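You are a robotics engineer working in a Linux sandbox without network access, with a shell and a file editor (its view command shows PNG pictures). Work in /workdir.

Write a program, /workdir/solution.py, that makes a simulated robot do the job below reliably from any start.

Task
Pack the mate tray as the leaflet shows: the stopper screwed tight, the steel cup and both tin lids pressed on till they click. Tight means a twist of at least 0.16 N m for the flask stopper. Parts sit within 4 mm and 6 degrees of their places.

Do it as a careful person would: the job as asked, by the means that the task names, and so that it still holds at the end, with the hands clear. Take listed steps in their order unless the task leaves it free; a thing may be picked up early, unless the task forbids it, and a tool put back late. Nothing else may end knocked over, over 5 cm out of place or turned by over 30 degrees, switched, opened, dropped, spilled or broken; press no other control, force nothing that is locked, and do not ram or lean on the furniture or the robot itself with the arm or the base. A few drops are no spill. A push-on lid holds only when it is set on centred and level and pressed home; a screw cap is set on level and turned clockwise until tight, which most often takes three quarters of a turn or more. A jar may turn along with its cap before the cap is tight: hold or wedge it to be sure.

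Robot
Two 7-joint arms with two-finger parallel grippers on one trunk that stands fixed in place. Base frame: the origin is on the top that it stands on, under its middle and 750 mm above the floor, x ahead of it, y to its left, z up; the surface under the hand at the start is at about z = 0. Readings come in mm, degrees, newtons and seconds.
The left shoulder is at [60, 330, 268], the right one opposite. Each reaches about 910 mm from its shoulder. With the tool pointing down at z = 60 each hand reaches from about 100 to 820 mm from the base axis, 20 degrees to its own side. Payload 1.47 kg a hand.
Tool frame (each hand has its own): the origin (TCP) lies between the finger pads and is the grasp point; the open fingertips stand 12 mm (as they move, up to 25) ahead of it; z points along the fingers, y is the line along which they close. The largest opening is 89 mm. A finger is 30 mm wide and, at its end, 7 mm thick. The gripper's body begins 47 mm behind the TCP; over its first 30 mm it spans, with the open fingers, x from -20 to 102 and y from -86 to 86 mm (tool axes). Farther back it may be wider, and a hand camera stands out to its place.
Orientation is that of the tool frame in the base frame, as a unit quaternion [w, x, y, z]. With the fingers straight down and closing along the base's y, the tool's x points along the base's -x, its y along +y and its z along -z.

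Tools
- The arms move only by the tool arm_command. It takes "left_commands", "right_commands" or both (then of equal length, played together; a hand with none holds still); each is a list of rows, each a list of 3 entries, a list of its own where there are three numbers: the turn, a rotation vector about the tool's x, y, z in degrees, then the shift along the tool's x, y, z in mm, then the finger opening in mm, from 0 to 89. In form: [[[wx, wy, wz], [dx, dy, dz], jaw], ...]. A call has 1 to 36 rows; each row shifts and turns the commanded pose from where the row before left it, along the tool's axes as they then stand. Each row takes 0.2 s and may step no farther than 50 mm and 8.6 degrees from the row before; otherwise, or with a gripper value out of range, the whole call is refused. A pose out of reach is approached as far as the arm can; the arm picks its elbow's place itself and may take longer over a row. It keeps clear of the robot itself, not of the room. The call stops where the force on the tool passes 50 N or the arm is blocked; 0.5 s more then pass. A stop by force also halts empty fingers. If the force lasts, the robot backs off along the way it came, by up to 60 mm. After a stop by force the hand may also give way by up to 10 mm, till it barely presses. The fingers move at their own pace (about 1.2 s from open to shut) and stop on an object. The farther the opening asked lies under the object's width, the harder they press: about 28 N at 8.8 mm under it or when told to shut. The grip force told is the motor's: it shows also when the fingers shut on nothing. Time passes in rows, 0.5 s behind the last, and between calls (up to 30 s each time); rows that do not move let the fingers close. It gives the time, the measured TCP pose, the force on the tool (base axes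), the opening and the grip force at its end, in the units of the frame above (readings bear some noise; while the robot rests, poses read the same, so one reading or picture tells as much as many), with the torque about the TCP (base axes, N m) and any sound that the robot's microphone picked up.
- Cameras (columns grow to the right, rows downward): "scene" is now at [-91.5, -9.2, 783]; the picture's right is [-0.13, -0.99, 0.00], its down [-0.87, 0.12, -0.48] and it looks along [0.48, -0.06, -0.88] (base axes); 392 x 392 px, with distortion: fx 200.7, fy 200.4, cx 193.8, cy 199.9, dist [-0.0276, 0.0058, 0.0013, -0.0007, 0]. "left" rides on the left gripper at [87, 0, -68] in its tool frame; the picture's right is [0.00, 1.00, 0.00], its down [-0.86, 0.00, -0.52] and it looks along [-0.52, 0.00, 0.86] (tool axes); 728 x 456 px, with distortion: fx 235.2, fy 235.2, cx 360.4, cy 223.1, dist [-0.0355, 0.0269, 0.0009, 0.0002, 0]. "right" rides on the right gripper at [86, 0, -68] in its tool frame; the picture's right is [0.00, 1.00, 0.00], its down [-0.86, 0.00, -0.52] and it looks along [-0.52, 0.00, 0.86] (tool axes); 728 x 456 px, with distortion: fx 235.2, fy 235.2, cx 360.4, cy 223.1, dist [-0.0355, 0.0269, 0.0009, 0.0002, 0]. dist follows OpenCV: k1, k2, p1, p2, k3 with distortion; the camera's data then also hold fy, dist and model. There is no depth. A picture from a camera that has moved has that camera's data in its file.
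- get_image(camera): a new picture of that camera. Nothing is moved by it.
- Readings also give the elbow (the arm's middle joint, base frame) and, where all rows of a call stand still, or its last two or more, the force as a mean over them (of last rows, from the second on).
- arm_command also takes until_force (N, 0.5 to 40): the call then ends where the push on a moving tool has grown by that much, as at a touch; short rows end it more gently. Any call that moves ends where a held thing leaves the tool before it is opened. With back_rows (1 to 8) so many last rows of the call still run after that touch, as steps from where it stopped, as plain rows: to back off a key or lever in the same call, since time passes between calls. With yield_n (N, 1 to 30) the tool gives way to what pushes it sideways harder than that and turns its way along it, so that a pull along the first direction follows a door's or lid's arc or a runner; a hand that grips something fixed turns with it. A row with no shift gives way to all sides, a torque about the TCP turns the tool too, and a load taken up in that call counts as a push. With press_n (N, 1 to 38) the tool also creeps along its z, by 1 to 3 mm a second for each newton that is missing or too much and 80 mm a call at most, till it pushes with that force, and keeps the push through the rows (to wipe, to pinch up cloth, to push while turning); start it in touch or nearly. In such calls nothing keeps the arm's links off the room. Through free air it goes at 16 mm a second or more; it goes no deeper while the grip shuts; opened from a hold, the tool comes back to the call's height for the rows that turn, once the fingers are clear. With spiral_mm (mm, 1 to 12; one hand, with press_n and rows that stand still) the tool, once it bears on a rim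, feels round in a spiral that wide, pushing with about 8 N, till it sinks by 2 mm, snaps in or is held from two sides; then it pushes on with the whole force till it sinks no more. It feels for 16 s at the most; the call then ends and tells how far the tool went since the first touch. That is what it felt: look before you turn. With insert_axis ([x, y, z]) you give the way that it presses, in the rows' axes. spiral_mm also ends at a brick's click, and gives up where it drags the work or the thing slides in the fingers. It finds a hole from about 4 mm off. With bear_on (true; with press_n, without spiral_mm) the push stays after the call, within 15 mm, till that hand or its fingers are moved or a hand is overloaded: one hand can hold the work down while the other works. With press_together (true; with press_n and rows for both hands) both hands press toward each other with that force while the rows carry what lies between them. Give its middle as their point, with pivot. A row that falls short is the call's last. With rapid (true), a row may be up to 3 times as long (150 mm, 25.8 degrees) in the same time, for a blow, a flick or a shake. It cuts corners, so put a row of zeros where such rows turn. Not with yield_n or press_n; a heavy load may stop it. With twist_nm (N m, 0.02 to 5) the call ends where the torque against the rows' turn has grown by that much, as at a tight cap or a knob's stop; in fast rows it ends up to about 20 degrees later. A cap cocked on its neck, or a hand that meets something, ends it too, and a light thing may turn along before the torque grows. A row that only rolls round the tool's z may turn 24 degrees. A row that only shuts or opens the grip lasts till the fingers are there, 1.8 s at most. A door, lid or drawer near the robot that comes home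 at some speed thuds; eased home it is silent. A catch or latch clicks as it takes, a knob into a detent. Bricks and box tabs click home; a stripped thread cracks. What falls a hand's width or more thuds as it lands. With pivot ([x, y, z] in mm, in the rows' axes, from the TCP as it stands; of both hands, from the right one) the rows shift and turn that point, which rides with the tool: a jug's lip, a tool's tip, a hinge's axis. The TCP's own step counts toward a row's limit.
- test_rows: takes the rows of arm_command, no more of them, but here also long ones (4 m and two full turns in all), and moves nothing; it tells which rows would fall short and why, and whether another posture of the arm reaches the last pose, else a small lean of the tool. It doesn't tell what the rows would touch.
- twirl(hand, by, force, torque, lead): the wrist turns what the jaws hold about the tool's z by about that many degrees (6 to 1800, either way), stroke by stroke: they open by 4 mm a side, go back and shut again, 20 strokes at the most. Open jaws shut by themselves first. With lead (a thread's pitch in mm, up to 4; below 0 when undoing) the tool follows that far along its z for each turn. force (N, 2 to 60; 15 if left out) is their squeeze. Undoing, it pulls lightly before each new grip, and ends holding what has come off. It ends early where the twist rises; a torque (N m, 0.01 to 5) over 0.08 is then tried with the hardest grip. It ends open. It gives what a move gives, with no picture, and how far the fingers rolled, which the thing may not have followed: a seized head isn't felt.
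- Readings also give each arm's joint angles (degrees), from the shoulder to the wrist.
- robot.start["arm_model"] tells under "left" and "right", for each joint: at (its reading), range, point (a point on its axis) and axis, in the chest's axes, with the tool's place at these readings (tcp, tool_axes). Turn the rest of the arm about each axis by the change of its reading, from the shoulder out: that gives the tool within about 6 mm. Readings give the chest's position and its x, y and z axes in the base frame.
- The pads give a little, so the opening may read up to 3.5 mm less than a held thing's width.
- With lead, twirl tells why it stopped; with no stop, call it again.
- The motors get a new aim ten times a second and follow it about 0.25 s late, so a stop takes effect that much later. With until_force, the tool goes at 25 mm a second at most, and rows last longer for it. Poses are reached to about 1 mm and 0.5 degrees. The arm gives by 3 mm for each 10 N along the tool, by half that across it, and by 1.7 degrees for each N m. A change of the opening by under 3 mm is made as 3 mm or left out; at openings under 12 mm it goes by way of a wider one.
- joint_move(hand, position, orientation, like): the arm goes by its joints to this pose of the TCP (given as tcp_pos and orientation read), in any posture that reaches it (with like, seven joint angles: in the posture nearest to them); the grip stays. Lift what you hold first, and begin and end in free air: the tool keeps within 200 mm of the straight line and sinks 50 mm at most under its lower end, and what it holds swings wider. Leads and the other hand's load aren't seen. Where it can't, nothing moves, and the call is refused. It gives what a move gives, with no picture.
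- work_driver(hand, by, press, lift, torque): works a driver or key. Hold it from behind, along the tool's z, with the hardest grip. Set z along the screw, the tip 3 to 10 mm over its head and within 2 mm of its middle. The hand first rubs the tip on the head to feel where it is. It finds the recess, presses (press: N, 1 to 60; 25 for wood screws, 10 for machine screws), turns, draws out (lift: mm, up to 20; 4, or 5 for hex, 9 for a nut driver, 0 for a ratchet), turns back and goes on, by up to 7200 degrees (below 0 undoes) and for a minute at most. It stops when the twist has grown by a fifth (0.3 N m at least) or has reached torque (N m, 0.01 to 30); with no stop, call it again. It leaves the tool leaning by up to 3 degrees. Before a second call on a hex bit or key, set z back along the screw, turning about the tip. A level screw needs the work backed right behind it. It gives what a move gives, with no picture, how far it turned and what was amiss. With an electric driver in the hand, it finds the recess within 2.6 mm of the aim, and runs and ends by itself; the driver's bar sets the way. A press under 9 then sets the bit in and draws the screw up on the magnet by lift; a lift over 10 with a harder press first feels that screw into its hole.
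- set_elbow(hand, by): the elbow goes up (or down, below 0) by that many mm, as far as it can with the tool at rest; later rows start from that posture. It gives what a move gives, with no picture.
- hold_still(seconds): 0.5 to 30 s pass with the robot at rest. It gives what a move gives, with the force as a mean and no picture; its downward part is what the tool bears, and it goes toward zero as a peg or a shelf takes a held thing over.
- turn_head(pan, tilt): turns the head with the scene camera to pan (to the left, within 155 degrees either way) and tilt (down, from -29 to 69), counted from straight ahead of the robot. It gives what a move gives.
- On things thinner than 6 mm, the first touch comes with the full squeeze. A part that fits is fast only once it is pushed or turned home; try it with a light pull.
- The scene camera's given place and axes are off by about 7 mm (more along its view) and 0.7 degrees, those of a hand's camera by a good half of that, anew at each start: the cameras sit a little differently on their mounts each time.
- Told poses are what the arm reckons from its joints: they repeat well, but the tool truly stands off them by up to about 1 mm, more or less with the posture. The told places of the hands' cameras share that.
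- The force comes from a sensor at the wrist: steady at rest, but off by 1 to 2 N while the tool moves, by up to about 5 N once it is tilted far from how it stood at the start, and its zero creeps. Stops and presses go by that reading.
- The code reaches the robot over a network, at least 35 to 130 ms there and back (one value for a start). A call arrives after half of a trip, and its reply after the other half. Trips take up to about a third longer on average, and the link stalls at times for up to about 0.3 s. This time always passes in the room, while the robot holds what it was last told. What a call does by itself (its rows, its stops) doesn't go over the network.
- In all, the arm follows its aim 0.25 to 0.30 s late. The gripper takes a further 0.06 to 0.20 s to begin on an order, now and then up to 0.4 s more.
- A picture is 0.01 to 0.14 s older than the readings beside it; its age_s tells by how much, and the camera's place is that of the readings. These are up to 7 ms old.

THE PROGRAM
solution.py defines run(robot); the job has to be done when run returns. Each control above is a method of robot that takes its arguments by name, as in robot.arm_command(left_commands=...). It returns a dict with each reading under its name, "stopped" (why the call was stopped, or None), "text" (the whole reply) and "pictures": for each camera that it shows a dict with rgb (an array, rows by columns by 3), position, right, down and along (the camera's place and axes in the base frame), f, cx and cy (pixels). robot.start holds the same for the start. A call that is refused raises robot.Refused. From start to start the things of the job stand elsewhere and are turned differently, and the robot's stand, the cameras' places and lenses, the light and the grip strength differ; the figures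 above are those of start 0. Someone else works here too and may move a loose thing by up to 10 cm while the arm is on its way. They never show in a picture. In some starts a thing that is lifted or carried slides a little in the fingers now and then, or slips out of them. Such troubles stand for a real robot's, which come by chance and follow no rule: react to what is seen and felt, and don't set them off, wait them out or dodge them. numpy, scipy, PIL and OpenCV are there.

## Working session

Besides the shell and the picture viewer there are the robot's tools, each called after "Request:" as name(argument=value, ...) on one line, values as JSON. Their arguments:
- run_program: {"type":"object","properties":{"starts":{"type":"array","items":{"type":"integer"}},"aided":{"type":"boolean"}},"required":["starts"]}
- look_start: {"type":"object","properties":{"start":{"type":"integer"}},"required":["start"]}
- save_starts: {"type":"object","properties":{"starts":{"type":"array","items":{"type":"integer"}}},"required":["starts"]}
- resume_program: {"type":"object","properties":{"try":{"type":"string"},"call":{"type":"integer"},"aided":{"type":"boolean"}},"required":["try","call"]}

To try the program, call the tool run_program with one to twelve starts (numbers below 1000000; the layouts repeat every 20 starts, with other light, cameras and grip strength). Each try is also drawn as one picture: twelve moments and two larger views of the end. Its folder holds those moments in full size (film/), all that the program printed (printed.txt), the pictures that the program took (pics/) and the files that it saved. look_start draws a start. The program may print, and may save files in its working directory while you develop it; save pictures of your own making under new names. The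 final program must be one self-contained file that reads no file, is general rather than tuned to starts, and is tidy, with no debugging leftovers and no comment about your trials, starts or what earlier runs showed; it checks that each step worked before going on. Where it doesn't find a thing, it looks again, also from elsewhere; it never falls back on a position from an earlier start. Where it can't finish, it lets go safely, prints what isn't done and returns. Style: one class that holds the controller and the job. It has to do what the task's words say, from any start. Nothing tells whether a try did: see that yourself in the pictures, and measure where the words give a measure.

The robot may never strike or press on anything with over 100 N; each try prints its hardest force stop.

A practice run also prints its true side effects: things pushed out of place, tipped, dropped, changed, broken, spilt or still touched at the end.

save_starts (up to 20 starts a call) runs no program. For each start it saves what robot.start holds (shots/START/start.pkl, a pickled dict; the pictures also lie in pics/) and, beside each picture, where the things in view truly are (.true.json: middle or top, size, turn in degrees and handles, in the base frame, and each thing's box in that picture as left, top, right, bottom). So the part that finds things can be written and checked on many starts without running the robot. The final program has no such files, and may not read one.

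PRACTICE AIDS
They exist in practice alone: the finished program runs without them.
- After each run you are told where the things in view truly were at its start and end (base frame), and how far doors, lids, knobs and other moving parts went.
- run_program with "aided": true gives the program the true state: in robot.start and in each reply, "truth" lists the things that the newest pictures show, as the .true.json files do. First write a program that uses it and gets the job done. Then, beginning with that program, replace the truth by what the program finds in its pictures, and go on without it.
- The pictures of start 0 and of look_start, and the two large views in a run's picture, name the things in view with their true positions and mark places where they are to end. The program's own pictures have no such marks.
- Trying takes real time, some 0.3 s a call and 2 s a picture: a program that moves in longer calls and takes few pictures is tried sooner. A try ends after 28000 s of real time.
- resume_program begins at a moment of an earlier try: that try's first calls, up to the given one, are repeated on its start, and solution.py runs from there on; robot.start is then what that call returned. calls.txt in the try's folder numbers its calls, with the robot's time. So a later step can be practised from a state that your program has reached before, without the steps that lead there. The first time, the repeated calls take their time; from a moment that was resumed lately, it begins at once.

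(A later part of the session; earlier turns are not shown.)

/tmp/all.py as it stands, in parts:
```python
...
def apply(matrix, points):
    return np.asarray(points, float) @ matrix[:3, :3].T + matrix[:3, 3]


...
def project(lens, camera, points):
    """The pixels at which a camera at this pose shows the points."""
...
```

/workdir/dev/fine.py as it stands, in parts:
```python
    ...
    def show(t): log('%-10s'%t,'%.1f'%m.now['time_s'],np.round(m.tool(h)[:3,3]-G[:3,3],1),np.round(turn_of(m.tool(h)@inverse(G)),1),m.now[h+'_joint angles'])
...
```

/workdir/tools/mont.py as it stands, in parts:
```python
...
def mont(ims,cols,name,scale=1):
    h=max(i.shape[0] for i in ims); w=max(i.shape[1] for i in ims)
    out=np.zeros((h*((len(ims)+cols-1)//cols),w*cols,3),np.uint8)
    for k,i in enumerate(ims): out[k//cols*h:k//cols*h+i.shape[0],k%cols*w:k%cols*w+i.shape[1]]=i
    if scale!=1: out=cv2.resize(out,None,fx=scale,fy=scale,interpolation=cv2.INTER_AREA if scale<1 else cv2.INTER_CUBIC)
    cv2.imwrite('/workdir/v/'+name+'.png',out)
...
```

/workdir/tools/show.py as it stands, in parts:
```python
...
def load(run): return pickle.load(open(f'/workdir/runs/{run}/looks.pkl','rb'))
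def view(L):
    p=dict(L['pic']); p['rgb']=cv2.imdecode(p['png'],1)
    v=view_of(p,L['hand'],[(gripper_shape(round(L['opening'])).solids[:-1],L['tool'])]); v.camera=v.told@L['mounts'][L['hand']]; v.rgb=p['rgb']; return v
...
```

```bash
cd /workdir && cat src/6_robot.py
```

```text
# ---------------------------------------------------------------- the controller

OPEN, SHUT = 89, 0
CRUISE = 200      # whatever travels stays above this height
PARKED = 125      # an idle arm is turned outward by this much
HOVER = 60        # a hand looks and lifts this far over its grip
ATTEMPTS = 4      # tries for each part
STILL = [0, 0, 0], [0, 0, 0]


class MateTrayPacker:
    """Finds the parts and packs them one by one, checking each step.

    A step that goes wrong raises RuntimeError; it is then tried again after a new look.
    """

    def __init__(self, robot):
        self.robot, self.now = robot, dict(robot.start)
        self.arms = {hand: arm_of(robot.start, hand) for hand in OTHER}
        self.mounts = {hand: pose() for hand in OTHER}
        self.aims = {hand: self.tool(hand) for hand in OTHER}
        self.jaws = {hand: OPEN for hand in OTHER}
        self.places = {"mast": pose(), **{f"{hand} base": pose(*self.arms[hand].base) for hand in OTHER}}
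        self.held = None
        self.packed = []
        self.attempt = None
        self.failures = []
        self.clicked = False

    # ------------------------------------------------------------ moving

    def call(self, control, **arguments):
        try:
            self.now = getattr(self.robot, control)(**arguments)
        except self.robot.Refused as refusal:
            raise RuntimeError(f"{control} was refused: {refusal}") from None
        self.clicked |= "snap" in str(self.now.get("heard"))
        return self.now["stopped"]

    def tool(self, hand):
        w, x, y, z = self.now[f"{hand}_orientation"]
        return pose_from(self.now[f"{hand}_tcp_pos"], Rotation.from_quat([x, y, z, w]).as_matrix().T)

    def angles(self, hand):
        return np.array(self.now[f"{hand}_joint angles"])

    def play(self, hand, rows, **options):
        """Runs rows with one hand, and tells why they were stopped, if they were."""
        for first in range(0, len(rows), 36):
            if self.call("arm_command", **{f"{hand}_commands": rows[first:first + 36]}, **options):
                break
        for turn, shift, _ in rows:
            self.aims[hand] = self.aims[hand] @ pose(*shift, *turn)
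        if self.now["stopped"] or "spiral_mm" in options:
            self.aims[hand] = self.tool(hand)
        return self.now["stopped"]

    def head_for(self, hand, goal, step, turn_step=8.0, **options):
        return self.play(hand, rows_between(self.aims[hand], goal, self.jaws[hand], step, turn_step), **options)

    def move(self, hand, goal, step=35.0, turn_step=8.0, **options):
        """Goes straight to a pose through free air."""
        stopped = self.head_for(hand, goal, step, turn_step, **options)
        if stopped or np.linalg.norm(self.tool(hand)[:3, 3] - goal[:3, 3]) > 6:
            self.aims[hand] = self.tool(hand)
            raise RuntimeError(f"the {hand} hand fell short: {stopped}")

    def creep(self, hand, goal):
        """Goes among the things, slowly enough to stop at a touch."""
        self.move(hand, goal, 5.0, 3.0, until_force=5)

    def settle(self, hand, goal):
        """Goes to a pose nearby as exactly as the arm can."""
        self.swing(hand, goal, self.angles(hand))

    def set_jaws(self, hand, opening):
        self.jaws[hand] = opening
        self.play(hand, [[*STILL, opening]])

    def swing(self, hand, goal, angles):
        x, y, z, w = Rotation.from_matrix(goal[:3, :3]).as_quat()
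        if self.call("joint_move", hand=hand, position=goal[:3, 3].tolist(),
                     orientation=[w, x, y, z], like=angles.tolist()):
            self.aims[hand] = self.tool(hand)
            raise RuntimeError(f"the {hand} arm was stopped: {self.now['stopped']}")
        self.aims[hand] = goal

    def load(self, hand):
        return self.held if self.held and self.held.hand == hand else None

    def aloft(self, hand, tool, load):
        """The pose over this one, drawn in as far as reach demands, that passes over all parts."""
        arm, lowest = self.arms[hand], tool[2, 3] - 25
        if load:
            lowest = min(lowest, apply(tool @ load.pose, SHAPES[load.name].skin)[:, 2].min())
        above = raised(tool, max(CRUISE - lowest, 0))
        inward = pose(*pose(rz=bearing_of(arm, tool))[:3, 0] * -20)
        for _ in range(6):
            if self.elbow_room(hand, above) < 45 or (gap_between(pose(*arm.base), above) > 560
                                                     and angles_for(arm, raised(above, 12)) is None):
                above = inward @ above
        return above

    def room(self, tool, opening, load=None, ignore=None):
        """How far a hand and its load stay from the things."""
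        things = {name: place for name, place in self.places.items() if name != ignore}
        room = room_around(gripper_shape(round(opening)), tool, things)
        return room_around(SHAPES[load.name], tool @ load.pose, things, room) if load else room

    def elbow_room(self, hand, tool, opening=60):
        """How far a hand stays from the other arm, while that one is parked."""
        other, arm = OTHER[hand], self.arms[OTHER[hand]]
        things = {f"{other} arm": pose(*arm.base, rz=-PARKED * arm.side), f"{other} base": pose(*arm.base)}
        return room_around(gripper_shape(round(opening)), tool, things, 45.0)

    def stance(self, hand, tool):
        """The joint angles for a pose if the arm's links are free there, or None."""
        arm = self.arms[hand]
        angles = angles_for(arm, tool)
        if angles is None:
            return None
        links = links_of(arm, angles)
        wrist = links[12:][links[12:, 2] < 430]
        if len(wrist) and np.linalg.norm(wrist[:, :2] - arm.base[:2], axis=1).min() < 140:
            return None
        for name in ("mast", "wall", "leaflet"):
            if name in self.places and distance_to(
                    SHAPES[name].solids, apply(inverse(self.places[name]), links)).min() < 62:
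                return None
        return angles

    def legs(self, hand, start, goal):
        """Poses with joint angles for a swing between two postures, or None if something is in its way."""
        arm, load = self.arms[hand], self.load(hand)
        change = np.abs(goal - start)
        tools = [posture(arm, angles)[0]
                 for angles in np.linspace(start, goal, int(max(change[:6].max() / 4, change[6] / 15)) + 3)]
        rooms = [min(self.room(tool, self.jaws[hand], load), self.elbow_room(hand, tool) - 20) for tool in tools]
        if min(rooms) < min(20, rooms[0] - 1, rooms[-1] - 1):
            return None
        tilted = load and lean_of(posture(arm, goal)[0] @ DOWN) > 8
        count = int(max(change[0] / 100, change[6] / 60 if tilted else 0)) + 1
        legs = []
        for angles in np.linspace(start, goal, count + 1)[1:]:
            tool = posture(arm, angles)[0]
            if tilted:
                tool = upright(tool @ load.pose, tool[:3, 3]) @ inverse(load.pose)
            legs.append((tool, angles))
        return legs

    def travel(self, hand, goal):
        """Rises, swings over the things and comes straight down to a pose."""
        self.park(OTHER[hand])
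        self.rise(hand)
        self.swing_to(hand, self.aloft(hand, goal, self.load(hand)))
        if self.tool(hand)[2, 3] > goal[2, 3] + 3:
            self.move(hand, goal)

    def rise(self, hand):
        above = self.aloft(hand, self.tool(hand), self.load(hand))
        if above[2, 3] > self.tool(hand)[2, 3] + 5:
            self.move(hand, above)

    def detours(self, hand, tool):
        """Postures near a pose that lead away from the wall, the mast and the other arm."""
        arm, postures = self.arms[hand], []
        bearing, radius = bearing_of(arm, tool), gap_between(pose(*arm.base), tool)
        for turn, distance in ((0, 360), (-15, np.clip(radius, 330, 600)), (-15, 400)):
            detour = around(arm, bearing + turn * np.sign(bearing), distance, max(tool[2, 3], 320))
            detour[:3, :3] = pose(rz=turn * np.sign(bearing))[:3, :3] @ tool[:3, :3]
            postures.append(angles_for(arm, detour))
        return [angles for angles in postures if angles is not None]

    def swing_to(self, hand, goal):
        """Swings to a pose, by a detour if need be."""
        start, end = self.angles(hand), angles_for(self.arms[hand], goal)
        leaving, coming = self.detours(hand, self.tool(hand)), self.detours(hand, goal)
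        routes = [[], *([via] for via in coming + leaving), *([a, b] for a in leaving for b in coming)]
        for route in routes if end is not None else ():
            legs = []
            for pair in zip([start, *route], [*route, end]):
                leg = self.legs(hand, *pair)
                if leg is None:
                    break
                legs += leg
            else:
                for tool, angles in legs[:-1] + [(goal, end)]:
                    self.swing(hand, tool, angles)
                return
        raise RuntimeError(f"the {hand} hand has no free way")

    def park(self, hand):
        arm = self.arms[hand]
        rest = around(arm, -PARKED * arm.side, 440, 335)
        if gap_between(self.tool(hand), rest) > 20:
            self.rise(hand)
            self.swing_to(hand, rest)

    # ------------------------------------------------------------ looking

    def look(self, hand):
        self.call("hold_still", seconds=0.5)
        picture = self.robot.get_image(camera=hand)["pictures"][hand]
        gripper = gripper_shape(round(self.now[f"{hand}_opening"]))
        view = view_of(picture, hand, [(gripper.solids[:-1], self.tool(hand))])
        view.camera = view.told @ self.mounts[hand]
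        return view

    def scene(self):
        """Where all things are, the held part included."""
        if self.held:
            return {**self.places, self.held.name: self.tool(self.held.hand) @ self.held.pose}
        return dict(self.places)

    def measure(self, views, name, span=4.0):
        """Measures a standing thing near its known place; tells how well the pictures confirm it."""
        places, start, turn = self.scene(), self.places[name], 3.0 if SHAPES[name].repeat else 0.0
        places[name] = best_shift(views, name, places, start, (span, span, 0, 0, 0, turn), (0.8, 0.8, 1, 1, 1, 1.5))
        leeway = (3, 3, 0.7, 0.25, 0.25, turn) if name == "tray" else (3, 3, 0, 0, 0, turn)
        seen, share = fit_edges(views, places, {name: (start, leeway)})[name]
        top = apply(places[name], (0, 0, SHAPES[name].high[2]))
        return at_height(upright(places[name], top), start[2, 3]), seen, share

    def confirm(self, view, name):
        place, seen, share = self.measure([view], name)
        if share < 0.4:
            raise RuntimeError(f"the {name} isn't where it was expected")
        self.put(name, place)

    def fit_held(self, view, slack):
        name, tool, places = self.held.name, self.tool(self.held.hand), self.scene()
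        pivot = tool @ pose(z=12)
        places[name] = best_shift([view], name, places, pivot, (2 + 6 * slack, 0, 10 * slack, 0, 2 + 14 * slack, 0),
                                  (1, 1, 1, 1, 1 + slack, 1))
        seen, share = fit_edges([view], places, {name: (pivot, (1, 0.7, slack, 0.5, 1, 0.3))})[name]
        return inverse(tool) @ places[name], seen, share

    def measure_held(self, view):
        """Measures how the held part sits between the fingers; it may have slid."""
        kept, slid = self.fit_held(view, 0), self.fit_held(view, 1)
        seat, seen, share = slid if slid[2] > kept[2] + 0.15 else kept
        if share < 0.3:
            raise RuntimeError(f"the {self.held.name} doesn't sit in the fingers as it should")
        self.held.pose = seat

    def put(self, name, place):
        """Notes a thing's new place, and moves along what is packed into it."""
        for part in self.packed:
            if STEPS[part][0] == name:
                self.put(part, place @ inverse(self.places[name]) @ self.places[part])
        self.places[name] = place

    def survey(self):
        """Takes pictures of the whole table with both hands."""
        views = []
        for hand in OTHER:
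            self.move(hand, at_height(self.tool(hand), 335))
        for hand, arm in self.arms.items():
            for bearing in (-55, -15, 25, 60):
                self.travel(hand, around(arm, bearing * arm.side, 420, 335))
                views.append(self.look(hand))
        self.find_all(views)
        for hand in reversed(self.arms):
            views += self.views_of(hand, "tray")
        loose = {name: (place, (3, 3, 0, 0, 0, 2 if SHAPES[name].repeat else 0))
                 for name, place in self.places.items() if SHAPES[name].edges}
        return fit_edges(views, self.places, loose, (6, 4, 3, 2, 1.5, 1.5), self.mounts)

    def views_of(self, hand, name):
        """Close pictures of a thing from three sides."""
        arm, middle, views = self.arms[hand], self.places[name], []
        bearing, radius = bearing_of(arm, middle), gap_between(pose(*arm.base), middle)
        for turn in (180, 60, -60):
            for height, inward in ((225, 0), (225, 60), (290, 0), (290, 80), (300, 160)):
                tool = around(arm, bearing, max(radius - inward, 250 + inward), height, turn)
                if self.stance(hand, tool) is not None and self.room(tool, OPEN) > 25 and self.elbow_room(hand, tool, OPEN) > 40:
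                    self.travel(hand, tool)
                    views.append(self.look(hand))
                    break
        return views

    # ------------------------------------------------------------ planning

    def effort(self, hand, tool, opening, load):
        """What it costs to bring the hand down to a pose, or None if that can't be done."""
        angles, hover = self.stance(hand, tool), raised(tool, HOVER)
        if angles is None or self.stance(hand, hover) is None:
            return None
        room, elbow_room = self.room(tool, opening, None, load.name), self.elbow_room(hand, tool, opening)
        above = self.aloft(hand, hover, load)
        if room <= 2 or self.stance(hand, above) is None:
            return None
        for share in (0, 0.3, 0.6, 1):
            between = hover + share * (above - hover)
            room = min(room, self.room(between, opening, None, load.name))
            elbow_room = min(elbow_room, self.elbow_room(hand, between, opening))
            if room <= 2 or elbow_room < 8:
                return None
            if gap_between(hover, between) > 1 and self.room(between, opening, load, load.name) < 6:
                return None
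        radius = gap_between(pose(*self.arms[hand].base), tool)
        failures = sum(hand == other and np.abs(tool - failed)[:3, :3].max() < 0.4 and gap_between(tool, failed) < 40
                       for other, failed in self.failures)
        return (5 * failures + 20 / room + (45 - elbow_room) ** 2 / 100 + max(abs(angles[6]) - 110, 0) / 25
                + max(abs(radius - 420) - 150, 0) / 50)

    def best_transfer(self, name, source, goals, tilts):
        """The cheapest hand, grip and goal for carrying a part from the source to one of the goals."""
        best, costs = None, {}
        for tilt in tilts:
            for hand in OTHER:
                for grip in grips_of(name, tilt):
                    load = Record(name=name, hand=hand, pose=inverse(grip))
                    taking = self.effort(hand, source @ grip, SHAPES[name].jaw, load)
                    for goal in goals if taking is not None else ():
                        tool = goal @ grip
                        key = hand, (np.round(tool, 2) + 0.0).tobytes()
                        if key not in costs:
                            costs[key] = self.effort(hand, tool, SHAPES[name].width + 9, load)
                        if costs[key] is not None:
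                            middle = self.places["tray"][:3, 3] - tool[:3, 3]
                            cost = (taking + costs[key] + abs(tilt) / 6 + max(middle @ tool[:3, 0], -30) / 25
                                    + abs(wrap(yaw_of(tool) - yaw_of(source @ grip))) / 200)
                            if best is None or cost < best.cost:
                                best = Record(cost=cost, hand=hand, grip=grip, goal=goal)
            if best and best.cost < abs(tilt) / 6 + 4:
                break
        return best

    def homes(self, name, turn):
        """A part's place in the tray, turned in such steps."""
        host, place, _ = STEPS[name]
        return [self.places[host] @ place @ pose(rz=angle) for angle in range(0, 360, turn)]

    def plan_packing(self, name, source):
        """A way to pack a part; if that is easy enough, turned just as the leaflet draws it."""
        tilts = (0, -15, 15, -25, 25) if STEPS[name][0] == "tray" else (0,)
        plan = self.best_transfer(name, source, self.homes(name, SHAPES[name].repeat or 15), tilts)
        if SHAPES[name].repeat and "divider" not in name and (plan is None or plan.cost > 12):
            plan = self.best_transfer(name, source, self.homes(name, 15), tilts)
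        return plan

    def plan_relay(self, name):
        """A way to set a part down on a free spot from which it can be packed."""
        spots = [pose(x, y) for x in range(180, 481, 25) for y in range(-275, 276, 25)]
        points = np.array([spot[:3, 3] + (0, 0, 10) for spot in spots])
        room = np.min([distance_to(SHAPES[other].solids, apply(inverse(place), points))
                       for other, place in self.places.items() if other != name], axis=0)
        merit = np.minimum(room, 95) - np.linalg.norm(points[:, :2] - (320, 0), axis=1) / 15
        for index in np.argsort(-merit)[:12]:
            goals = [spots[index] @ pose(rz=turn) for turn in range(0, 360, 15)]
            if room[index] > 45 and self.plan_packing(name, goals[0]):
                plan = self.best_transfer(name, self.places[name], goals, (0, -15, 15, -25, 25, -35, 35))
                if plan:
                    return plan
        raise RuntimeError(f"neither hand can fetch the {name}")
```

```bash
cd /workdir && cat src/7_job.py dev/common.py dev/aided.py tools/build.py tools/ms.sh tools/lg.sh tools/show.py tools/base.py
```

```text
    # ------------------------------------------------------------ handling

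    def feel_down(self, hand, stages, force):
        """Goes down by stages of (depth, mm a row) till the push has grown by that force."""
        down, rows = self.tool(hand)[:3, :3].T @ (0, 0, -1), []
        for depth, step in stages:
            count = int(np.ceil(depth / step))
            rows += [[[0, 0, 0], (down * depth / max(count, 1)).tolist(), self.jaws[hand]]] * count
        return self.play(hand, rows, until_force=force)

    def lean(self, hand, force):
        """Bears down harder by that force, without being pushed aside; tells the force reached."""
        give = give_of(self.arms[hand], self.angles(hand))
        self.head_for(hand, pose(*-force * give) @ self.aims[hand], 4.0)
        return self.now[f"{hand}_ft_force"][2]

    def holds(self, hand, name):
        self.set_jaws(hand, SHUT)
        return abs(self.now[f"{hand}_opening"] - SHAPES[name].width) < 3

    def take(self, name, hand, grip):
        """Closes in on a part, looking at it on the way, then grips it and lifts it."""
        self.jaws[hand] = SHAPES[name].jaw
        self.attempt = hand, self.places[name] @ grip
        above = raised(self.places[name] @ grip, HOVER + 10)
        self.travel(hand, self.aloft(hand, above, None))
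        self.confirm(self.look(hand), name)
        self.creep(hand, raised(self.places[name] @ grip, HOVER))
        self.confirm(self.look(hand), name)
        self.settle(hand, raised(self.places[name] @ grip, HOVER))
        self.creep(hand, self.places[name] @ grip)
        self.confirm(self.look(hand), name)
        if not self.holds(hand, name):
            self.set_jaws(hand, SHAPES[name].jaw)
            raise RuntimeError(f"the fingers didn't get the {name}")
        seat = inverse(self.tool(hand)) @ self.places.pop(name)
        seat[1, 3] = inverse(grip)[1, 3]
        self.held = Record(name=name, hand=hand, pose=seat)
        self.move(hand, raised(self.aims[hand], HOVER), 12)

    def let_go(self, place, opening):
        name, hand = self.held.name, self.held.hand
        self.places[name], self.held = place, None
        self.set_jaws(hand, opening)
        self.move(hand, raised(self.aims[hand], HOVER), 15)

    def set_down(self, spot):
        """Stands the held part on the table."""
        name, hand = self.held.name, self.held.hand
        self.attempt = hand, spot @ inverse(self.held.pose)
        self.travel(hand, self.aloft(hand, raised(spot @ inverse(self.held.pose), 20), self.held))
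        self.measure_held(self.look(hand))
        self.creep(hand, raised(spot @ inverse(self.held.pose), 14))
        self.feel_down(hand, [(24, 1.5)], 4)
        self.let_go(spot, SHAPES[name].jaw)

    def insert(self, host, seat, depth):
        """Lines the held part up over its seat in the host and feels it in; tells how far it stays short."""
        name, hand = self.held.name, self.held.hand

        def over(height):
            return raised(self.places[host] @ seat @ inverse(self.held.pose), height)

        self.attempt, self.clicked = (hand, over(0)), False
        self.travel(hand, self.aloft(hand, over(depth + 20), self.held))
        for go, height in ((self.creep, depth + 12), (self.settle, depth + 5)):
            view = self.look(hand)
            self.measure_held(view)
            self.confirm(view, host)
            if self.stance(hand, over(0)) is None or self.room(over(0), SHAPES[name].width + 9) < 0:
                raise RuntimeError(f"the {name} can't be put in as it is held")
            go(hand, over(height))
        self.feel_down(hand, [(13, 1.5), (depth - 12, 5), (12, 1.5)], 4)
        if host == "tray":
            self.lean(hand, 9)
            self.lean(hand, -9)
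        return self.tool(hand)[2, 3] - over(0)[2, 3]

    def touch_top(self, hand, name):
        """Sets the shut fingertips on a packed part; tells how far it stands over its place."""
        top = self.places[name][:3, 3] + (0, 0, SHAPES[name].high[2] + finger_reach(SHUT))
        self.jaws[hand] = SHUT
        self.set_jaws(hand, SHUT)
        self.settle(hand, pose_from(top + (0, 0, 14), self.tool(hand)[:3, :3].T))
        self.feel_down(hand, [(22, 1.5)], 3)
        return self.tool(hand)[2, 3] - top[2]

    def press_on(self, hand, name):
        """Presses on a lid or the cup, harder and harder, till it clicks."""
        self.touch_top(hand, name)
        rest, force = self.aims[hand], 0.0
        for _ in range(8):
            force = self.lean(hand, min(10, 47 - force))
            if self.clicked or force > 45.5:
                break
        self.head_for(hand, rest, 5.0)
        self.move(hand, raised(rest, 30), 15)
        if not self.clicked:
            raise RuntimeError(f"the {name} didn't click")

    def free_turn(self, hand, hold):
        """The first and last angle of the longest stroke that the hand has room for about a pose."""
        limits = []
        for direction in (-10, 10):
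            limit, wrist = 0, angles_for(self.arms[hand], hold)[6]
            while abs(limit) < 170:
                tool = hold @ pose(rz=limit + direction)
                angles = self.stance(hand, tool)
                if (angles is None or abs(angles[6] - wrist) > 30 or self.elbow_room(hand, tool) < 20
                        or self.room(tool, 50, None, "stopper") < 3):
                    break
                limit, wrist = limit + direction, angles[6]
            limits.append(limit)
        return max(limits[0], limits[1] - 170), limits[1]

    def twist(self, hand, angle, force, turn_step, torque):
        """Turns the stopper while pressing the flask down, so that the flask can't turn along.

        Tells whether the torque was reached.
        """
        self.lean(hand, force)
        torque -= min(self.now[f"{hand}_ft_torque"][2], 0.05)
        goal = self.aims[hand] @ pose(z=angle * 3 / 360, rz=angle)
        stopped = self.head_for(hand, goal, 5.0, turn_step, twist_nm=torque)
        if not stopped:
            self.lean(hand, -force)
        return "torque" in str(stopped)

    def regrip(self, hand, tool):
        self.set_jaws(hand, SHAPES["stopper"].width + 10)
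        self.move(hand, tool, turn_step=24)
        self.settle(hand, tool)
        if not self.holds(hand, "stopper"):
            raise RuntimeError("the fingers lost the stopper")

    def screw(self, hand):
        """Runs the stopper down its thread by strokes, then tightens it."""
        hold = at_height(self.tool(hand), self.places["flask"][2, 3] + 183)
        first, last = self.free_turn(hand, hold)
        seated = last > 20 and self.twist(hand, last, 22, 10, 0.15)
        for _ in range(1300 // max(last - first, 40)):
            self.regrip(hand, hold @ pose(rz=first))
            if seated:
                break
            seated = self.twist(hand, last - first, 22, 10, 0.15)
        for force in (28, 38):
            if self.twist(hand, min(last - first, 60), force, 2.5, 0.33):
                return
            self.regrip(hand, hold @ pose(rz=first))
        raise RuntimeError("the stopper didn't get tight")

    # ------------------------------------------------------------ the job

    def fetch(self, name):
        """Takes a part with a grip that can pack it; tells its seat in its host."""
        plan = self.plan_packing(name, self.places[name])
        if plan is None and name not in HOLDERS:
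            plan = self.plan_relay(name)
            self.take(name, plan.hand, plan.grip)
            self.set_down(plan.goal)
            plan = self.plan_packing(name, self.places[name])
        if plan is None:
            raise RuntimeError(f"neither hand can pack the {name} from where it is")
        self.take(name, plan.hand, plan.grip)
        self.held.seat = inverse(self.places[STEPS[name][0]]) @ plan.goal

    def stow(self, name):
        """Puts the held part into its place, fastens it and checks it."""
        (host, _, depth), hand, seat = STEPS[name], self.held.hand, self.held.seat
        short = self.insert(host, seat, depth)
        if short > (10.5 if name == "stopper" else 6):
            raise RuntimeError(f"the {name} stuck {short:.0f} mm over its place")
        if name == "stopper":
            self.screw(hand)
        self.let_go(self.places[host] @ seat, SHAPES[name].width + 9)
        self.confirm(self.look(hand), name)
        if name == "stopper":
            if self.touch_top(hand, name) > 3:
                raise RuntimeError("the stopper isn't down on its seat")
        elif host != "tray":
            self.press_on(hand, name)

    def recover(self, name):
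        """Gets clear after a mishap, and looks where things are now."""
        hand = self.attempt[0]
        self.failures.append(self.attempt)
        self.settle(hand, self.tool(hand))
        if self.held and not self.holds(hand, name):
            self.places[name], self.held = self.scene()[name], None
        self.rise(hand)
        self.look_again(hand, name)

    def pack(self, name):
        for attempt in range(ATTEMPTS):
            try:
                if attempt:
                    self.recover(name)
                if not self.held:
                    self.fetch(name)
                self.stow(name)
                self.packed.append(name)
                return True
            except RuntimeError as trouble:
                self.report(trouble)
        return False

    def report(self, trouble):
        print(f"Trouble: {trouble}.")

    def run(self):
        self.survey()
        for name in STEPS:
            if not self.pack(name):
                break
        for hand in OTHER:
            self.park(hand)


def run(robot):
    MateTrayPacker(robot).run()
import pickle,time,os,json
NAMES={'mate tray':'tray','small gourd':'gourd','small yerba tin':'yerba tin','small sugar tin':'sugar tin','small flask':'flask','steel straw':'straw','straw brush':'brush','yerba tin lid':'yerba lid','sugar tin lid':'sugar lid','flask stopper':'stopper','steel cup':'cup','drilled block':'block','divider stand':'stand','cracker box':'carton'}
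def poses(things):
    out={}
    for t in things:
        T=pose(*t['centre'][:2],t['foot_top_z'][0],0,0,t['yaw']); n=NAMES.get(t['name'],t['name'])
        out[n]=T@pose(0,1) if n=='straw' else T
    return out
LOG=open('log.txt','w')
def log(*a): print(*a,file=LOG,flush=True)
def six(T): return np.round(np.r_[T[:3,3],turn_of(T)],1).tolist()
class Spy:
    def __init__(s,robot): s.r=robot; s.start=robot.start; s.Refused=robot.Refused; s.n=0; s.truth={}; s.pics=[]; s.note(robot.start)
    def note(s,r):
        for t in r.get('truth') or []:
            o=s.truth.get(t['name']); n=NAMES.get(t['name'],t['name'])
            if o and n!=s.handled() and (np.abs(np.subtract(o['centre'],t['centre'])).max()>4 or abs(o['tilt']-t['tilt'])>4): log('  SHIFT',n,o['centre'],o['yaw'],'->',t['centre'],t['yaw'],'tilt',t['tilt'])
            s.truth[t['name']]=t
    def handled(s): return None
    def __getattr__(s,k):
        def f(**a):
            s.n+=1
            try: r=getattr(s.r,k)(**a)
            except s.r.Refused as e: log('   #%d'%s.n,k,'REFUSED',e); raise
            s.note(r)
            if k=='get_image': s.pics.append(r['pictures'][a['camera']]); return r
            h=a.get('hand') or ('left' if 'left_commands' in a else 'right')
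            if k not in('hold_still','test_rows'):
                o={x:v for x,v in a.items() if 'commands' not in x and x not in('position','orientation','like','hand')}
                extra={x:v for x,v in r.items() if x not in s.start and x not in('pictures','text','truth') and 'allow' not in x and 'stopped' not in x and 'mean' not in x and 'stops so' not in x}
                log('   #%d %.1f'%(s.n,r['time_s']),k[:5],h[0],len(a.get(h+'_commands',[])) or '',o or '',r[h+'_tcp_pos'],'F',r[h+'_ft_force'],'Tz',r[h+'_ft_torque'][2],'o',r[h+'_opening'],(r['stopped'] or '').split(';')[0].replace('the force on the tool changed by as much as was asked','touch'),extra or '', np.round(r[h+'_joint angles']).astype(int).tolist() if k=='joint_move' else '')
            return r
        return f
exec(open('/workdir/dev/common.py').read())
class Dev(MateTrayPacker):
    def find_all(s,views):
        P=poses(s.robot.truth.values()); s.places.update(P)
        if 'stand' not in P: s.places['stand']=at_height(P['blue divider']@pose(0,-20),0)
        if 'leaflet' in P: s.places['wall']=pose(P['leaflet'][0,3]+97,0,0,0,0,-90)
        log('missing',[n for n in STEPS if n not in P])
    def look_again(s,hand,name):
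        s.look(hand); P=poses(s.robot.truth.values())
        if not s.held and s.robot.truth[[k for k,v in {**{name:name},**NAMES}.items() if v==name][-1]]['tilt']>20:
            s.views_of(hand,name); raise Exception('toppled '+name)
        for n in P:
            if n in s.places and (gap_between(P[n],s.places[n])>3 or n==name): s.places[n]=P[n]
    def look(s,hand):
        v=super().look(hand); p=dict(s.robot.pics.pop()); p['png']=cv2.imencode('.png',p.pop('rgb'))[1]
        s.looks.append(dict(pic=p,hand=hand,tool=s.tool(hand),opening=s.now[hand+'_opening'],places=dict(s.places),held=s.held and dict(vars(s.held)),mounts=dict(s.mounts),truth=dict(s.robot.truth),step=s.step,packed=list(s.packed),now={k:v for k,v in s.now.items() if k not in('pictures','text','truth')}))
        return v
    def measure(s,views,name,*a):
        r=super().measure(views,name,*a); T=poses(s.robot.truth.values()).get(name)
        log('  measure',name,'look',len(s.looks)-1,'moved',six(inverse(s.places[name])@r[0]),'seen %d share %.2f'%r[1:],'vs truth',T is not None and (np.round(r[0][:3,3]-T[:3,3],1).tolist(),round(wrap(yaw_of(r[0])-yaw_of(T),SHAPES[name].repeat or 1e-9)))); return r
    def fit_held(s,view,slack):
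        r=super().fit_held(view,slack); P=pose(z=12); T=poses(s.robot.truth.values()).get(s.held.name)
        log('  held%d'%slack,s.held.name,'look',len(s.looks)-1,'moved',six(inverse(P)@r[0]@inverse(s.held.pose)@P),'seen %d share %.2f'%r[1:],'vs truth',T is not None and np.round((s.tool(s.held.hand)@r[0])[:3,3]-T[:3,3],1)); return r
    def insert(s,*a):
        r=super().insert(*a); log('  short by %.1f'%r,s.held.name); return r
    def touch_top(s,h,n):
        r=super().touch_top(h,n); log('  top of',n,'%.1f'%r); return r
    def report(s,t): log('TROUBLE',s.step,t); print(s.step,':',t)
    def keep(s,tag):
        log('KEEP',tag,'call',s.robot.n); s.states[tag]=pickle.dumps({k:v for k,v in vars(s).items() if k in('places','mounts','jaws','held','packed','arms','aims')}); pickle.dump(s.states,open('states.pkl','wb'))
    def pack(s,name):
        s.step=name; log('==',name,s.now['time_s']); s.keep(name); return super().pack(name)
    def survey(s):
        r=super().survey(); log({h:six(T) for h,T in s.mounts.items()}); T=poses(s.robot.truth.values())
        log({n:(np.round(s.places[n][:2,3]-T[n][:2,3],1).tolist(),round(float(r[n][1]),2)) for n in r if n in T})
RESUME=None
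STOP=None
def run(robot):
    robot.start.setdefault('arm_model',pickle.load(open('/workdir/shots/0/start.pkl','rb'))['arm_model'])
    d=Dev(Spy(robot)); d.looks=[]; d.states={}; d.step='survey'; d.robot.handled=lambda: d.held and d.held.name
    try:
        if RESUME:
            vars(d).update(pickle.loads(pickle.load(open('/workdir/runs/%s/states.pkl'%RESUME[0],'rb'))[RESUME[1]]))
            for name in STEPS:
                if name not in d.packed and not d.pack(name): break
                if name==STOP: break
        else: d.run()
    except Exception as e:
        import traceback; log(traceback.format_exc()); print('ERR',d.step,repr(e))
    log('END packed',len(d.packed))
    pickle.dump(d.looks,open('looks.pkl','wb'))
import sys,glob
files=sorted(glob.glob('/workdir/src/[0-9]*.py'))
code=''.join(open(f).read() for f in files)
if len(sys.argv)>1: code+='\n\n'+open('/workdir/dev/'+sys.argv[1]+'.py').read()
open('/workdir/solution.py','w').write(code); print(len(code.splitlines()),'lines')
#!/bin/bash
# ms.sh run from-pattern [to-pattern]
sed -n "/$2/,/${3:-^END}/p" /workdir/runs/$1/log.txt | grep -E "measure|held|short|TROUBLE|SHIFT|^==|top of|heard|twist|find|lost" | sed 's/measure //; s/ moved//; s/seen //; s/share //; s/vs truth//; s/, /,/g; s/-0\.0\b/0/g; s/\b0\.0\b/0/g'| cut -c1-${W:-150}
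#!/bin/bash
# lg.sh run [pattern]
cut -c1-${W:-230} /workdir/runs/$1/log.txt | grep -E "${2:-^==|measure|held|short|stopped|sound|press|twirl|Error|REFUSED}"
exec(open('/workdir/tools/base.py').read())
def load(run): return pickle.load(open(f'/workdir/runs/{run}/looks.pkl','rb'))
def view(L):
    p=dict(L['pic']); p['rgb']=cv2.imdecode(p['png'],1)
    v=view_of(p,L['hand'],[(gripper_shape(round(L['opening'])).solids[:-1],L['tool'])]); v.camera=v.told@L['mounts'][L['hand']]; v.rgb=p['rgb']; return v
def state(L):
    m=MateTrayPacker.__new__(MateTrayPacker); m.places=dict(L['places']); m.held=L['held'] and Record(**L['held']); m.now=L['now']; m.mounts=L['mounts']; m.packed=[]; return m
def draw(v,places,names,k=3,crop=None):
    im=cv2.resize(v.rgb[...,::-1].copy(),None,fx=k,fy=k,interpolation=cv2.INTER_CUBIC); U=[]
    for i,n in enumerate(names):
        E=edges_seen(v,n,places); uv=project(v.lens,v.camera,E[:,:3])*k+(k-1)/2; U.append(uv)
        for u,w in uv: cv2.circle(im,(int(u*16),int(w*16)),12,[(0,255,255),(255,0,255),(0,255,0)][i%3],-1,cv2.LINE_AA,4)
    if crop: x0,y0,x1,y1=crop; im=im[y0*k:y1*k,x0*k:x1*k]
    return im
import sys,pickle,glob,time; sys.path.insert(0,'/workdir/tools')
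open('/tmp/all.py','w').write(''.join(open(f).read() for f in sorted(glob.glob('/workdir/src/[0-9]*.py')))); exec(compile(''.join(open(f).read() for f in sorted(glob.glob('/workdir/src/[0-9]*.py'))),'/tmp/all.py','exec'))
from truth import truth
from mont import mont,lab
NAMES={'mate tray':'tray','small gourd':'gourd','small yerba tin':'yerba tin','small sugar tin':'sugar tin','small flask':'flask','steel straw':'straw','straw brush':'brush','yerba tin lid':'yerba lid','sugar tin lid':'sugar lid','flask stopper':'stopper','steel cup':'cup','drilled block':'block','divider stand':'stand','cracker box':'carton'}
def poses(things):
    out={}
    for t in things:
        T=pose(*t['centre'][:2],t['foot_top_z'][0],0,0,t['yaw']); n=NAMES.get(t['name'],t['name'])
        out[n]=T@pose(0,1) if n=='straw' else T
    return out
```

```bash
cd /workdir && ls runs runs/020_start30 runs/020_start30/film; ls runs/020_start30/pics | head; cat tools/mont.py tools/truth.py; nproc; free -g; python -c "import cv2,scipy,numpy;print(cv2.__version__,scipy.__version__,numpy.__version__)"
```

```text
runs:
002_start1
003_start0
004_start0
005_start9
006_start0
007_start6
007_start9
008_start0
009_start0
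010_start0
011_start0
012_start0
013_start0
014_start0
015_start0
016_start0
017_start0
018_start0
019_start0
020_start20
020_start21
020_start22
020_start23
020_start24
020_start25
020_start26
020_start27
020_start28
020_start29
020_start30
020_start31
021_start28
mount0.pkl

runs/020_start30:
calls.txt
film
film.png
log.txt
looks.pkl
pics
printed.txt
solution.py
states.pkl

runs/020_start30/film:
00_0s.png
01_39s.png
02_65s.png
03_111s.png
04_159s.png
05_199s.png
06_290s.png
07_364s.png
08_516s.png
09_705s.png
10_783s.png
11_906s.png
000_left.json
000_left.png
000_right.json
000_right.png
000_scene.json
000_scene.png
010_left.json
010_left.png
013_left.json
013_left.png
import cv2,numpy as np
def mont(ims,cols,name,scale=1):
    h=max(i.shape[0] for i in ims); w=max(i.shape[1] for i in ims)
    out=np.zeros((h*((len(ims)+cols-1)//cols),w*cols,3),np.uint8)
    for k,i in enumerate(ims): out[k//cols*h:k//cols*h+i.shape[0],k%cols*w:k%cols*w+i.shape[1]]=i
    if scale!=1: out=cv2.resize(out,None,fx=scale,fy=scale,interpolation=cv2.INTER_AREA if scale<1 else cv2.INTER_CUBIC)
    cv2.imwrite('/workdir/v/'+name+'.png',out)
def lab(im,t):
    im=np.ascontiguousarray(im); cv2.putText(im,str(t),(4,16),0,.55,(0,255,255),1,cv2.LINE_AA); return im
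import json,glob
def truth(s):
    T={}
    for f in sorted(glob.glob(f'/workdir/shots/{s}/pics/*.true.json')):
        for t in json.load(open(f))['things']: T[t['name']]=t
    return T
2
               total        used        free      shared  buff/cache   available
Mem:               3           0           3           0           0           3
Swap:              0           0           0
4.12.0 1.16.1 2.3.5
```

View /workdir/start0/pics/000_scene.png

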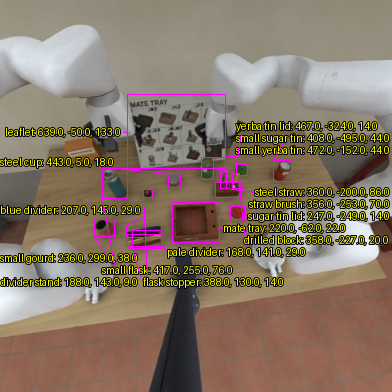

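```bash
cd /workdir && for s in 21 24 26; do echo "--- $s"; grep -n -B7 -A6 "left the tool" runs/020_start$s/log.txt | cut -c1-200 | head -40; done; for s in $(seq 20 31); do echo $s $(grep -c "^==" runs/020_start$s/log.txt) $(grep TROUBLE runs/020_start$s/log.txt | cut -c9-60 | tr '\n' ';' | cut -c1-200); done
```

```text
--- 21
162-   #175 265.4 joint l   [305.0, -108.6, 112.3] F [-0.1, 0.5, 0.1] Tz 0.0 o 4.0   [61, 14, 0, 120, 1, 46, -34]
163-   #176 268.4 arm_c l 24 {'until_force': 4} [305.4, -108.6, 94.5] F [0.8, 1.3, 1.1] Tz -0.08 o 4.0 stopped in row 12 (left hand): touch  
164-   #177 269.5 arm_c l 2  [304.9, -108.1, 94.0] F [2.3, 1.5, 8.0] Tz -0.12 o 4.0   
165-   #178 270.5 arm_c l 2  [304.5, -108.5, 94.4] F [2.4, 0.8, 0.0] Tz -0.18 o 4.0   
166-  short by 33.2 blue divider
167-TROUBLE blue divider the blue divider stuck 33 mm over its place
168-   #179 272.1 arm_c l 5  [303.8, -109.1, 254.4] F [0.2, 0.4, -0.1] Tz -0.01 o 4.0   
169:   #180 275.6 joint l   [461.8, 579.3, 296.8] F [-0.1, 0.2, 0.0] Tz -0.01 o 0.0 stopped (left hand): the held thing left the tool {'heard': 'thud, thud'} [-30, -1, -2, 107, 0, 74, -17]
170-Traceback (most recent call last):
171-  File "solution.py", line 1223, in run
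172-    else: d.run()
173-          ~~~~~^^
174-  File "solution.py", line 1170, in run
175-    self.park(hand)
--
178-    self.swing_to(hand, rest)
179-    ~~~~~~~~~~~~~^^^^^^^^^^^^
180-  File "solution.py", line 785, in swing_to
181-    self.swing(hand, tool, angles)
182-    ~~~~~~~~~~^^^^^^^^^^^^^^^^^^^^
183-  File "solution.py", line 682, in swing
184-    raise RuntimeError(f"the {hand} arm was stopped: {self.now['stopped']}")
185:RuntimeError: the left arm was stopped: stopped (left hand): the held thing left the tool; the commanded pose is now the measured one
186-
187-END packed 1
--- 24
60-   #83 141.7 arm_c l 22 {'until_force': 5} [403.7, 293.0, 119.6] F [0.2, -0.1, -0.3] Tz -0.01 o 22.0   
61-  measure blue divider look 21 moved [-0.4, -0.3, 0.0, -0.0, 0.0, 0.1] seen 162 share 0.94 vs truth ([-1.5, 0.4, 0.0], 0)
62-   #86 143.8 joint l   [403.1, 293.8, 118.8] F [0.1, -0.1, -0.1] Tz -0.01 o 22.0   [8, -14, -2, 152, 0, 42, -59]
63-   #87 147.0 arm_c l 13 {'until_force': 5} [403.1, 293.2, 59.9] F [0.1, -0.2, -0.1] Tz -0.01 o 22.0   
64-  measure blue divider look 22 moved [-0.1, -0.3, -0.0, 0.0, -0.0, 0.0] seen 149 share 0.83 vs truth ([-1.8, 0.4, 0.0], 0)
65-   #90 149.6 arm_c l 1  [403.0, 293.2, 59.8] F [0.2, 0.0, -0.1] Tz -0.01 o 3.8   
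66-   #91 151.2 arm_c l 5  [402.9, 293.4, 119.7] F [0.0, -0.3, -0.4] Tz 0.0 o 3.8   
67:   #92 152.6 arm_c l 4  [403.0, 293.4, 243.7] F [0.2, 0.0, -0.3] Tz -0.02 o 0.0 stopped in row 4 (left hand): the held thing left the tool  
68:TROUBLE blue divider the left hand fell short: stopped in row 4 (left hand): the held thing left the tool; the commanded pose is now the measured one
69-   #93 153.4 joint l   [403.1, 293.3, 243.8] F [0.1, -0.1, -0.2] Tz -0.02 o 0.0   [8, -25, -2, 138, -1, 66, -58]
70-   #94 154.2 arm_c l 1  [403.1, 293.3, 243.7] F [0.0, -0.1, -0.2] Tz -0.02 o 0.0   
71-   #97 157.5 joint l   [393.1, 314.6, 290.1] F [0.2, 0.1, -0.2] Tz -0.01 o 0.0   [2, -28, 0, 134, 0, 75, 0]
72-   #100 161.9 joint l   [393.2, 314.1, 289.9] F [0.0, 0.1, -0.4] Tz -0.01 o 0.0   [4, -28, -1, 133, 0, 75, -120]
73-   #103 169.0 joint l   [450.2, 415.0, 320.5] F [-0.1, 0.1, -0.5] Tz 0.0 o 0.0   [-14, -15, 2, 118, 0, 78, 120]
74-   #104 170.4 joint l   [393.0, 314.2, 225.1] F [-0.1, -0.1, -0.4] Tz -0.01 o 0.0   [1, -26, 1, 143, 1, 64, 120]
--- 26
104-   #122 190.1 arm_c r 22 {'until_force': 4} [319.5, -215.6, 94.9] F [0.4, -0.5, 0.1] Tz 0.0 o 4.1 stopped in row 8 (right hand): touch  
105-   #123 191.1 arm_c r 2  [318.6, -216.2, 93.7] F [1.1, -1.4, 5.2] Tz -0.05 o 4.1   
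106-   #124 192.0 arm_c r 2  [318.8, -215.9, 94.8] F [0.3, -0.4, -0.3] Tz 0.0 o 4.1   
107-  short by 33.7 pale divider
108-TROUBLE pale divider the pale divider stuck 34 mm over its place
109-   #125 193.6 arm_c r 5  [318.0, -215.5, 253.2] F [0.6, -0.1, -0.4] Tz -0.01 o 4.1   
110-   #126 196.1 joint r   [286.5, -608.9, 304.6] F [0.1, -0.4, -0.4] Tz 0.01 o 4.1   [-48, -23, -3, 127, 0, 76, -30]
111:   #127 197.8 joint r   [52.6, -729.9, 322.8] F [-14.4, 0.1, 0.1] Tz -0.02 o 0.0 stopped (right hand): the held thing left the tool {'heard': 'thud'} [-87, -15, -4, 117, 0, 78, -15]
112-Traceback (most recent call last):
113-  File "solution.py", line 1223, in run
114-    else: d.run()
115-          ~~~~~^^
116-  File "solution.py", line 1170, in run
117-    self.park(hand)
--
120-    self.swing_to(hand, rest)
121-    ~~~~~~~~~~~~~^^^^^^^^^^^^
122-  File "solution.py", line 785, in swing_to
123-    self.swing(hand, tool, angles)
124-    ~~~~~~~~~~^^^^^^^^^^^^^^^^^^^^
125-  File "solution.py", line 682, in swing
126-    raise RuntimeError(f"the {hand} arm was stopped: {self.now['stopped']}")
127:RuntimeError: the right arm was stopped: stopped (right hand): the held thing left the tool; the commanded pose is now the measured one
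128-
129-END packed 0
20 6 sugar lid the sugar lid stuck 9 mm over its place;sugar lid the sugar lid stuck 9 mm over its place;sugar lid the sugar lid stuck 10 mm over its place;sugar lid the sugar lid stuck 11 mm over its plac
21 2 pale divider the pale divider stuck 32 mm over its p;pale divider the pale divider stuck 33 mm over its p;blue divider the blue divider stuck 34 mm over its p;blue divider the blue divider stuck 33 mm
22 1 pale divider the pale divider stuck 35 mm over its p;pale divider the pale divider stuck 34 mm over its p;pale divider the pale divider stuck 35 mm over its p;pale divider the pale divider stuck 36 mm
23 2 pale divider the pale divider stuck 36 mm over its p;pale divider the pale divider stuck 36 mm over its p;pale divider the pale divider stuck 38 mm over its p;blue divider the blue divider stuck 34 mm
24 2 blue divider the left hand fell short: stopped in ro;
25 2 blue divider the blue divider stuck 27 mm over its p;blue divider the blue divider stuck 35 mm over its p;blue divider the blue divider stuck 34 mm over its p;blue divider the blue divider stuck 32 mm
26 1 pale divider the pale divider stuck 37 mm over its p;pale divider the pale divider stuck 36 mm over its p;pale divider the pale divider stuck 36 mm over its p;pale divider the pale divider stuck 34 mm
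27 2 blue divider the blue divider stuck 32 mm over its p;blue divider the blue divider stuck 33 mm over its p;blue divider the blue divider stuck 33 mm over its p;blue divider the blue divider stuck 33 mm
28 6 sugar lid the sugar lid stuck 9 mm over its place;sugar lid the sugar lid stuck 9 mm over its place;sugar lid the sugar lid stuck 9 mm over its place;sugar lid the sugar lid stuck 9 mm over its place;
29 2 pale divider joint_move was refused: it found no way;pale divider the pale divider stuck 30 mm over its p;pale divider the pale divider stuck 13 mm over its p;blue divider the blue divider can't be pu
30 12 sugar tin the sugar tin isn't where it was expected;
31 2 blue divider the blue divider stuck 38 mm over its p;blue divider the blue divider stuck 37 mm over its p;blue divider the blue divider stuck 33 mm over its p;blue divider the blue divider stuck 37 mm
```

View /workdir/runs/020_start30/film.png

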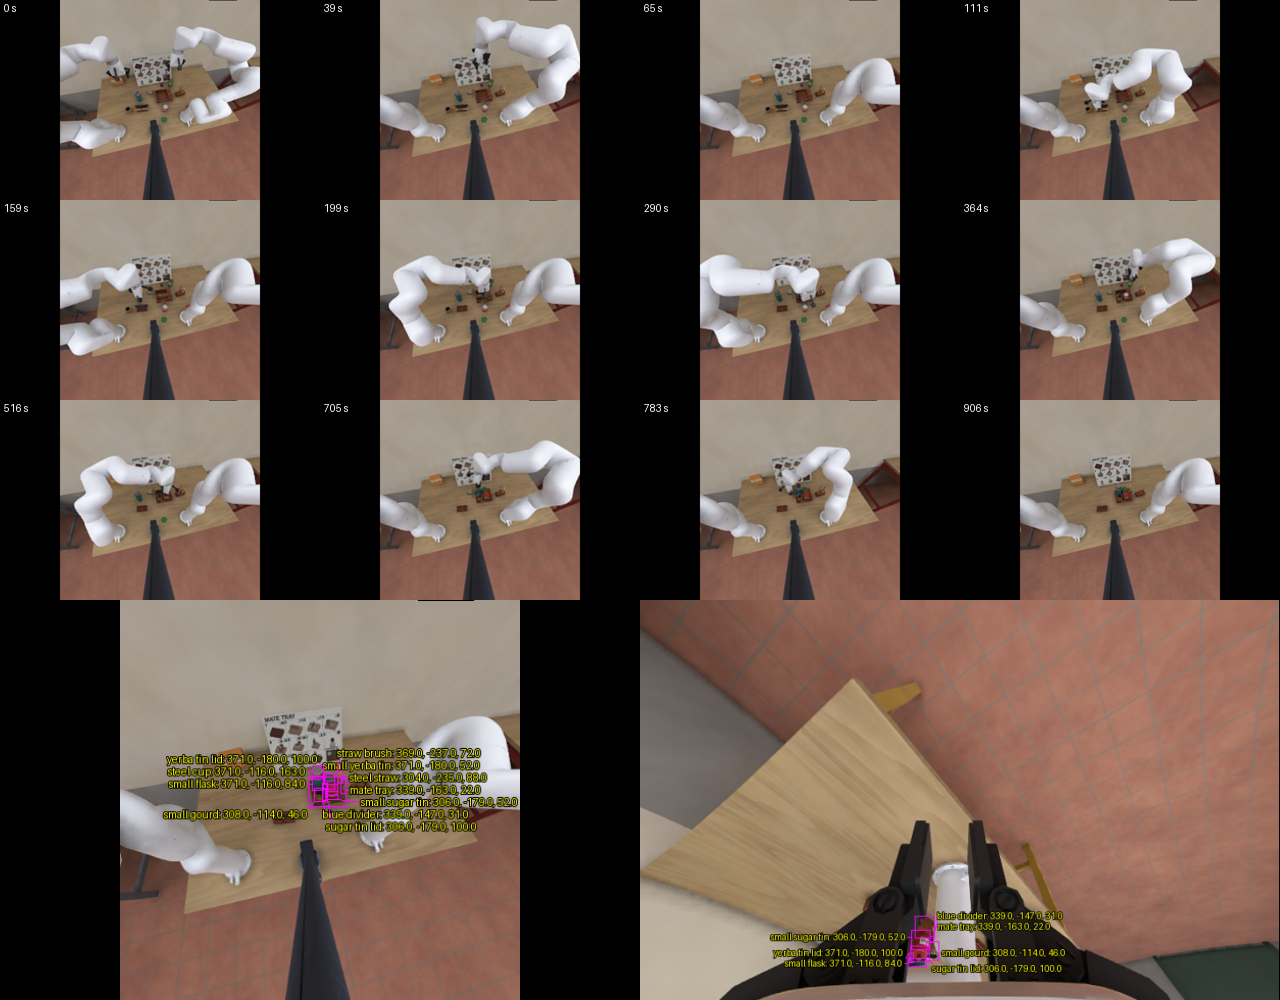

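```bash
cd /workdir && cat > /tmp/a.py <<'E'
exec(open('/workdir/tools/show.py').read())
Ls=load('020_start30')
for i,L in enumerate(Ls[:34]): print(i,L['step'],L['hand'],np.round(L['tool'][:3,3]),L['held'] and L['held']['name'])
ims=[]
for i,n in ((14,'stand'),(15,'stand'),(17,'tray'),(18,'tray'),(20,'stand'),(23,'tray')):
    L=Ls[i]; v=view(L); c=project(v.lens,v.camera,apply(L['places'][n],[(0,0,20)]))[0].astype(int)
    x0=int(np.clip(c[0]-120,0,728-240)); y0=int(np.clip(c[1]-110,0,456-220))
    ims.append(lab(cv2.resize(v.rgb[y0:y0+220,x0:x0+240,::-1],None,fx=2.2,fy=2.2,interpolation=cv2.INTER_CUBIC),i))
mont(ims,3,'a')
E
python /tmp/a.py
```

```text
0 survey left [301. 674. 335.] None
1 survey left [465. 440. 335.] None
2 survey left [440. 154. 335.] None
3 survey left [271. -33. 335.] None
4 survey right [ 302. -674.  335.] None
5 survey right [ 466. -440.  335.] None
6 survey right [ 441. -153.  335.] None
7 survey right [271.  33. 335.] None
8 survey right [ 339. -162.  226.] None
9 survey right [ 339. -163.  225.] None
10 survey right [ 339. -163.  225.] None
11 survey left [ 340. -162.  225.] None
12 survey left [ 340. -163.  225.] None
13 survey left [ 340. -163.  225.] None
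14 pale divider right [224.  89. 225.] None
15 pale divider right [224.  89. 120.] None
16 pale divider right [224.  89.  60.] None
17 pale divider right [ 340. -148.  254.] pale divider
18 pale divider right [ 340. -148.  109.] pale divider
19 pale divider right [ 340. -148.  122.] None
20 blue divider left [260.  62. 225.] None
21 blue divider left [261.  62. 119.] None
22 blue divider left [261.  63.  59.] None
23 blue divider left [ 316. -148.  252.] blue divider
24 blue divider left [ 317. -149.  118.] blue divider
25 blue divider left [ 316. -147.  120.] None
26 gourd right [240. 214. 226.] None
27 gourd right [239. 213. 142.] None
28 gourd right [239. 213.  82.] None
29 gourd right [ 310. -114.  282.] gourd
30 gourd right [ 309. -114.  147.] gourd
31 gourd right [ 308. -115.  149.] None
32 sugar tin left [ 180. -140.  225.] None
33 sugar tin left [ 179. -140.  140.] None
```

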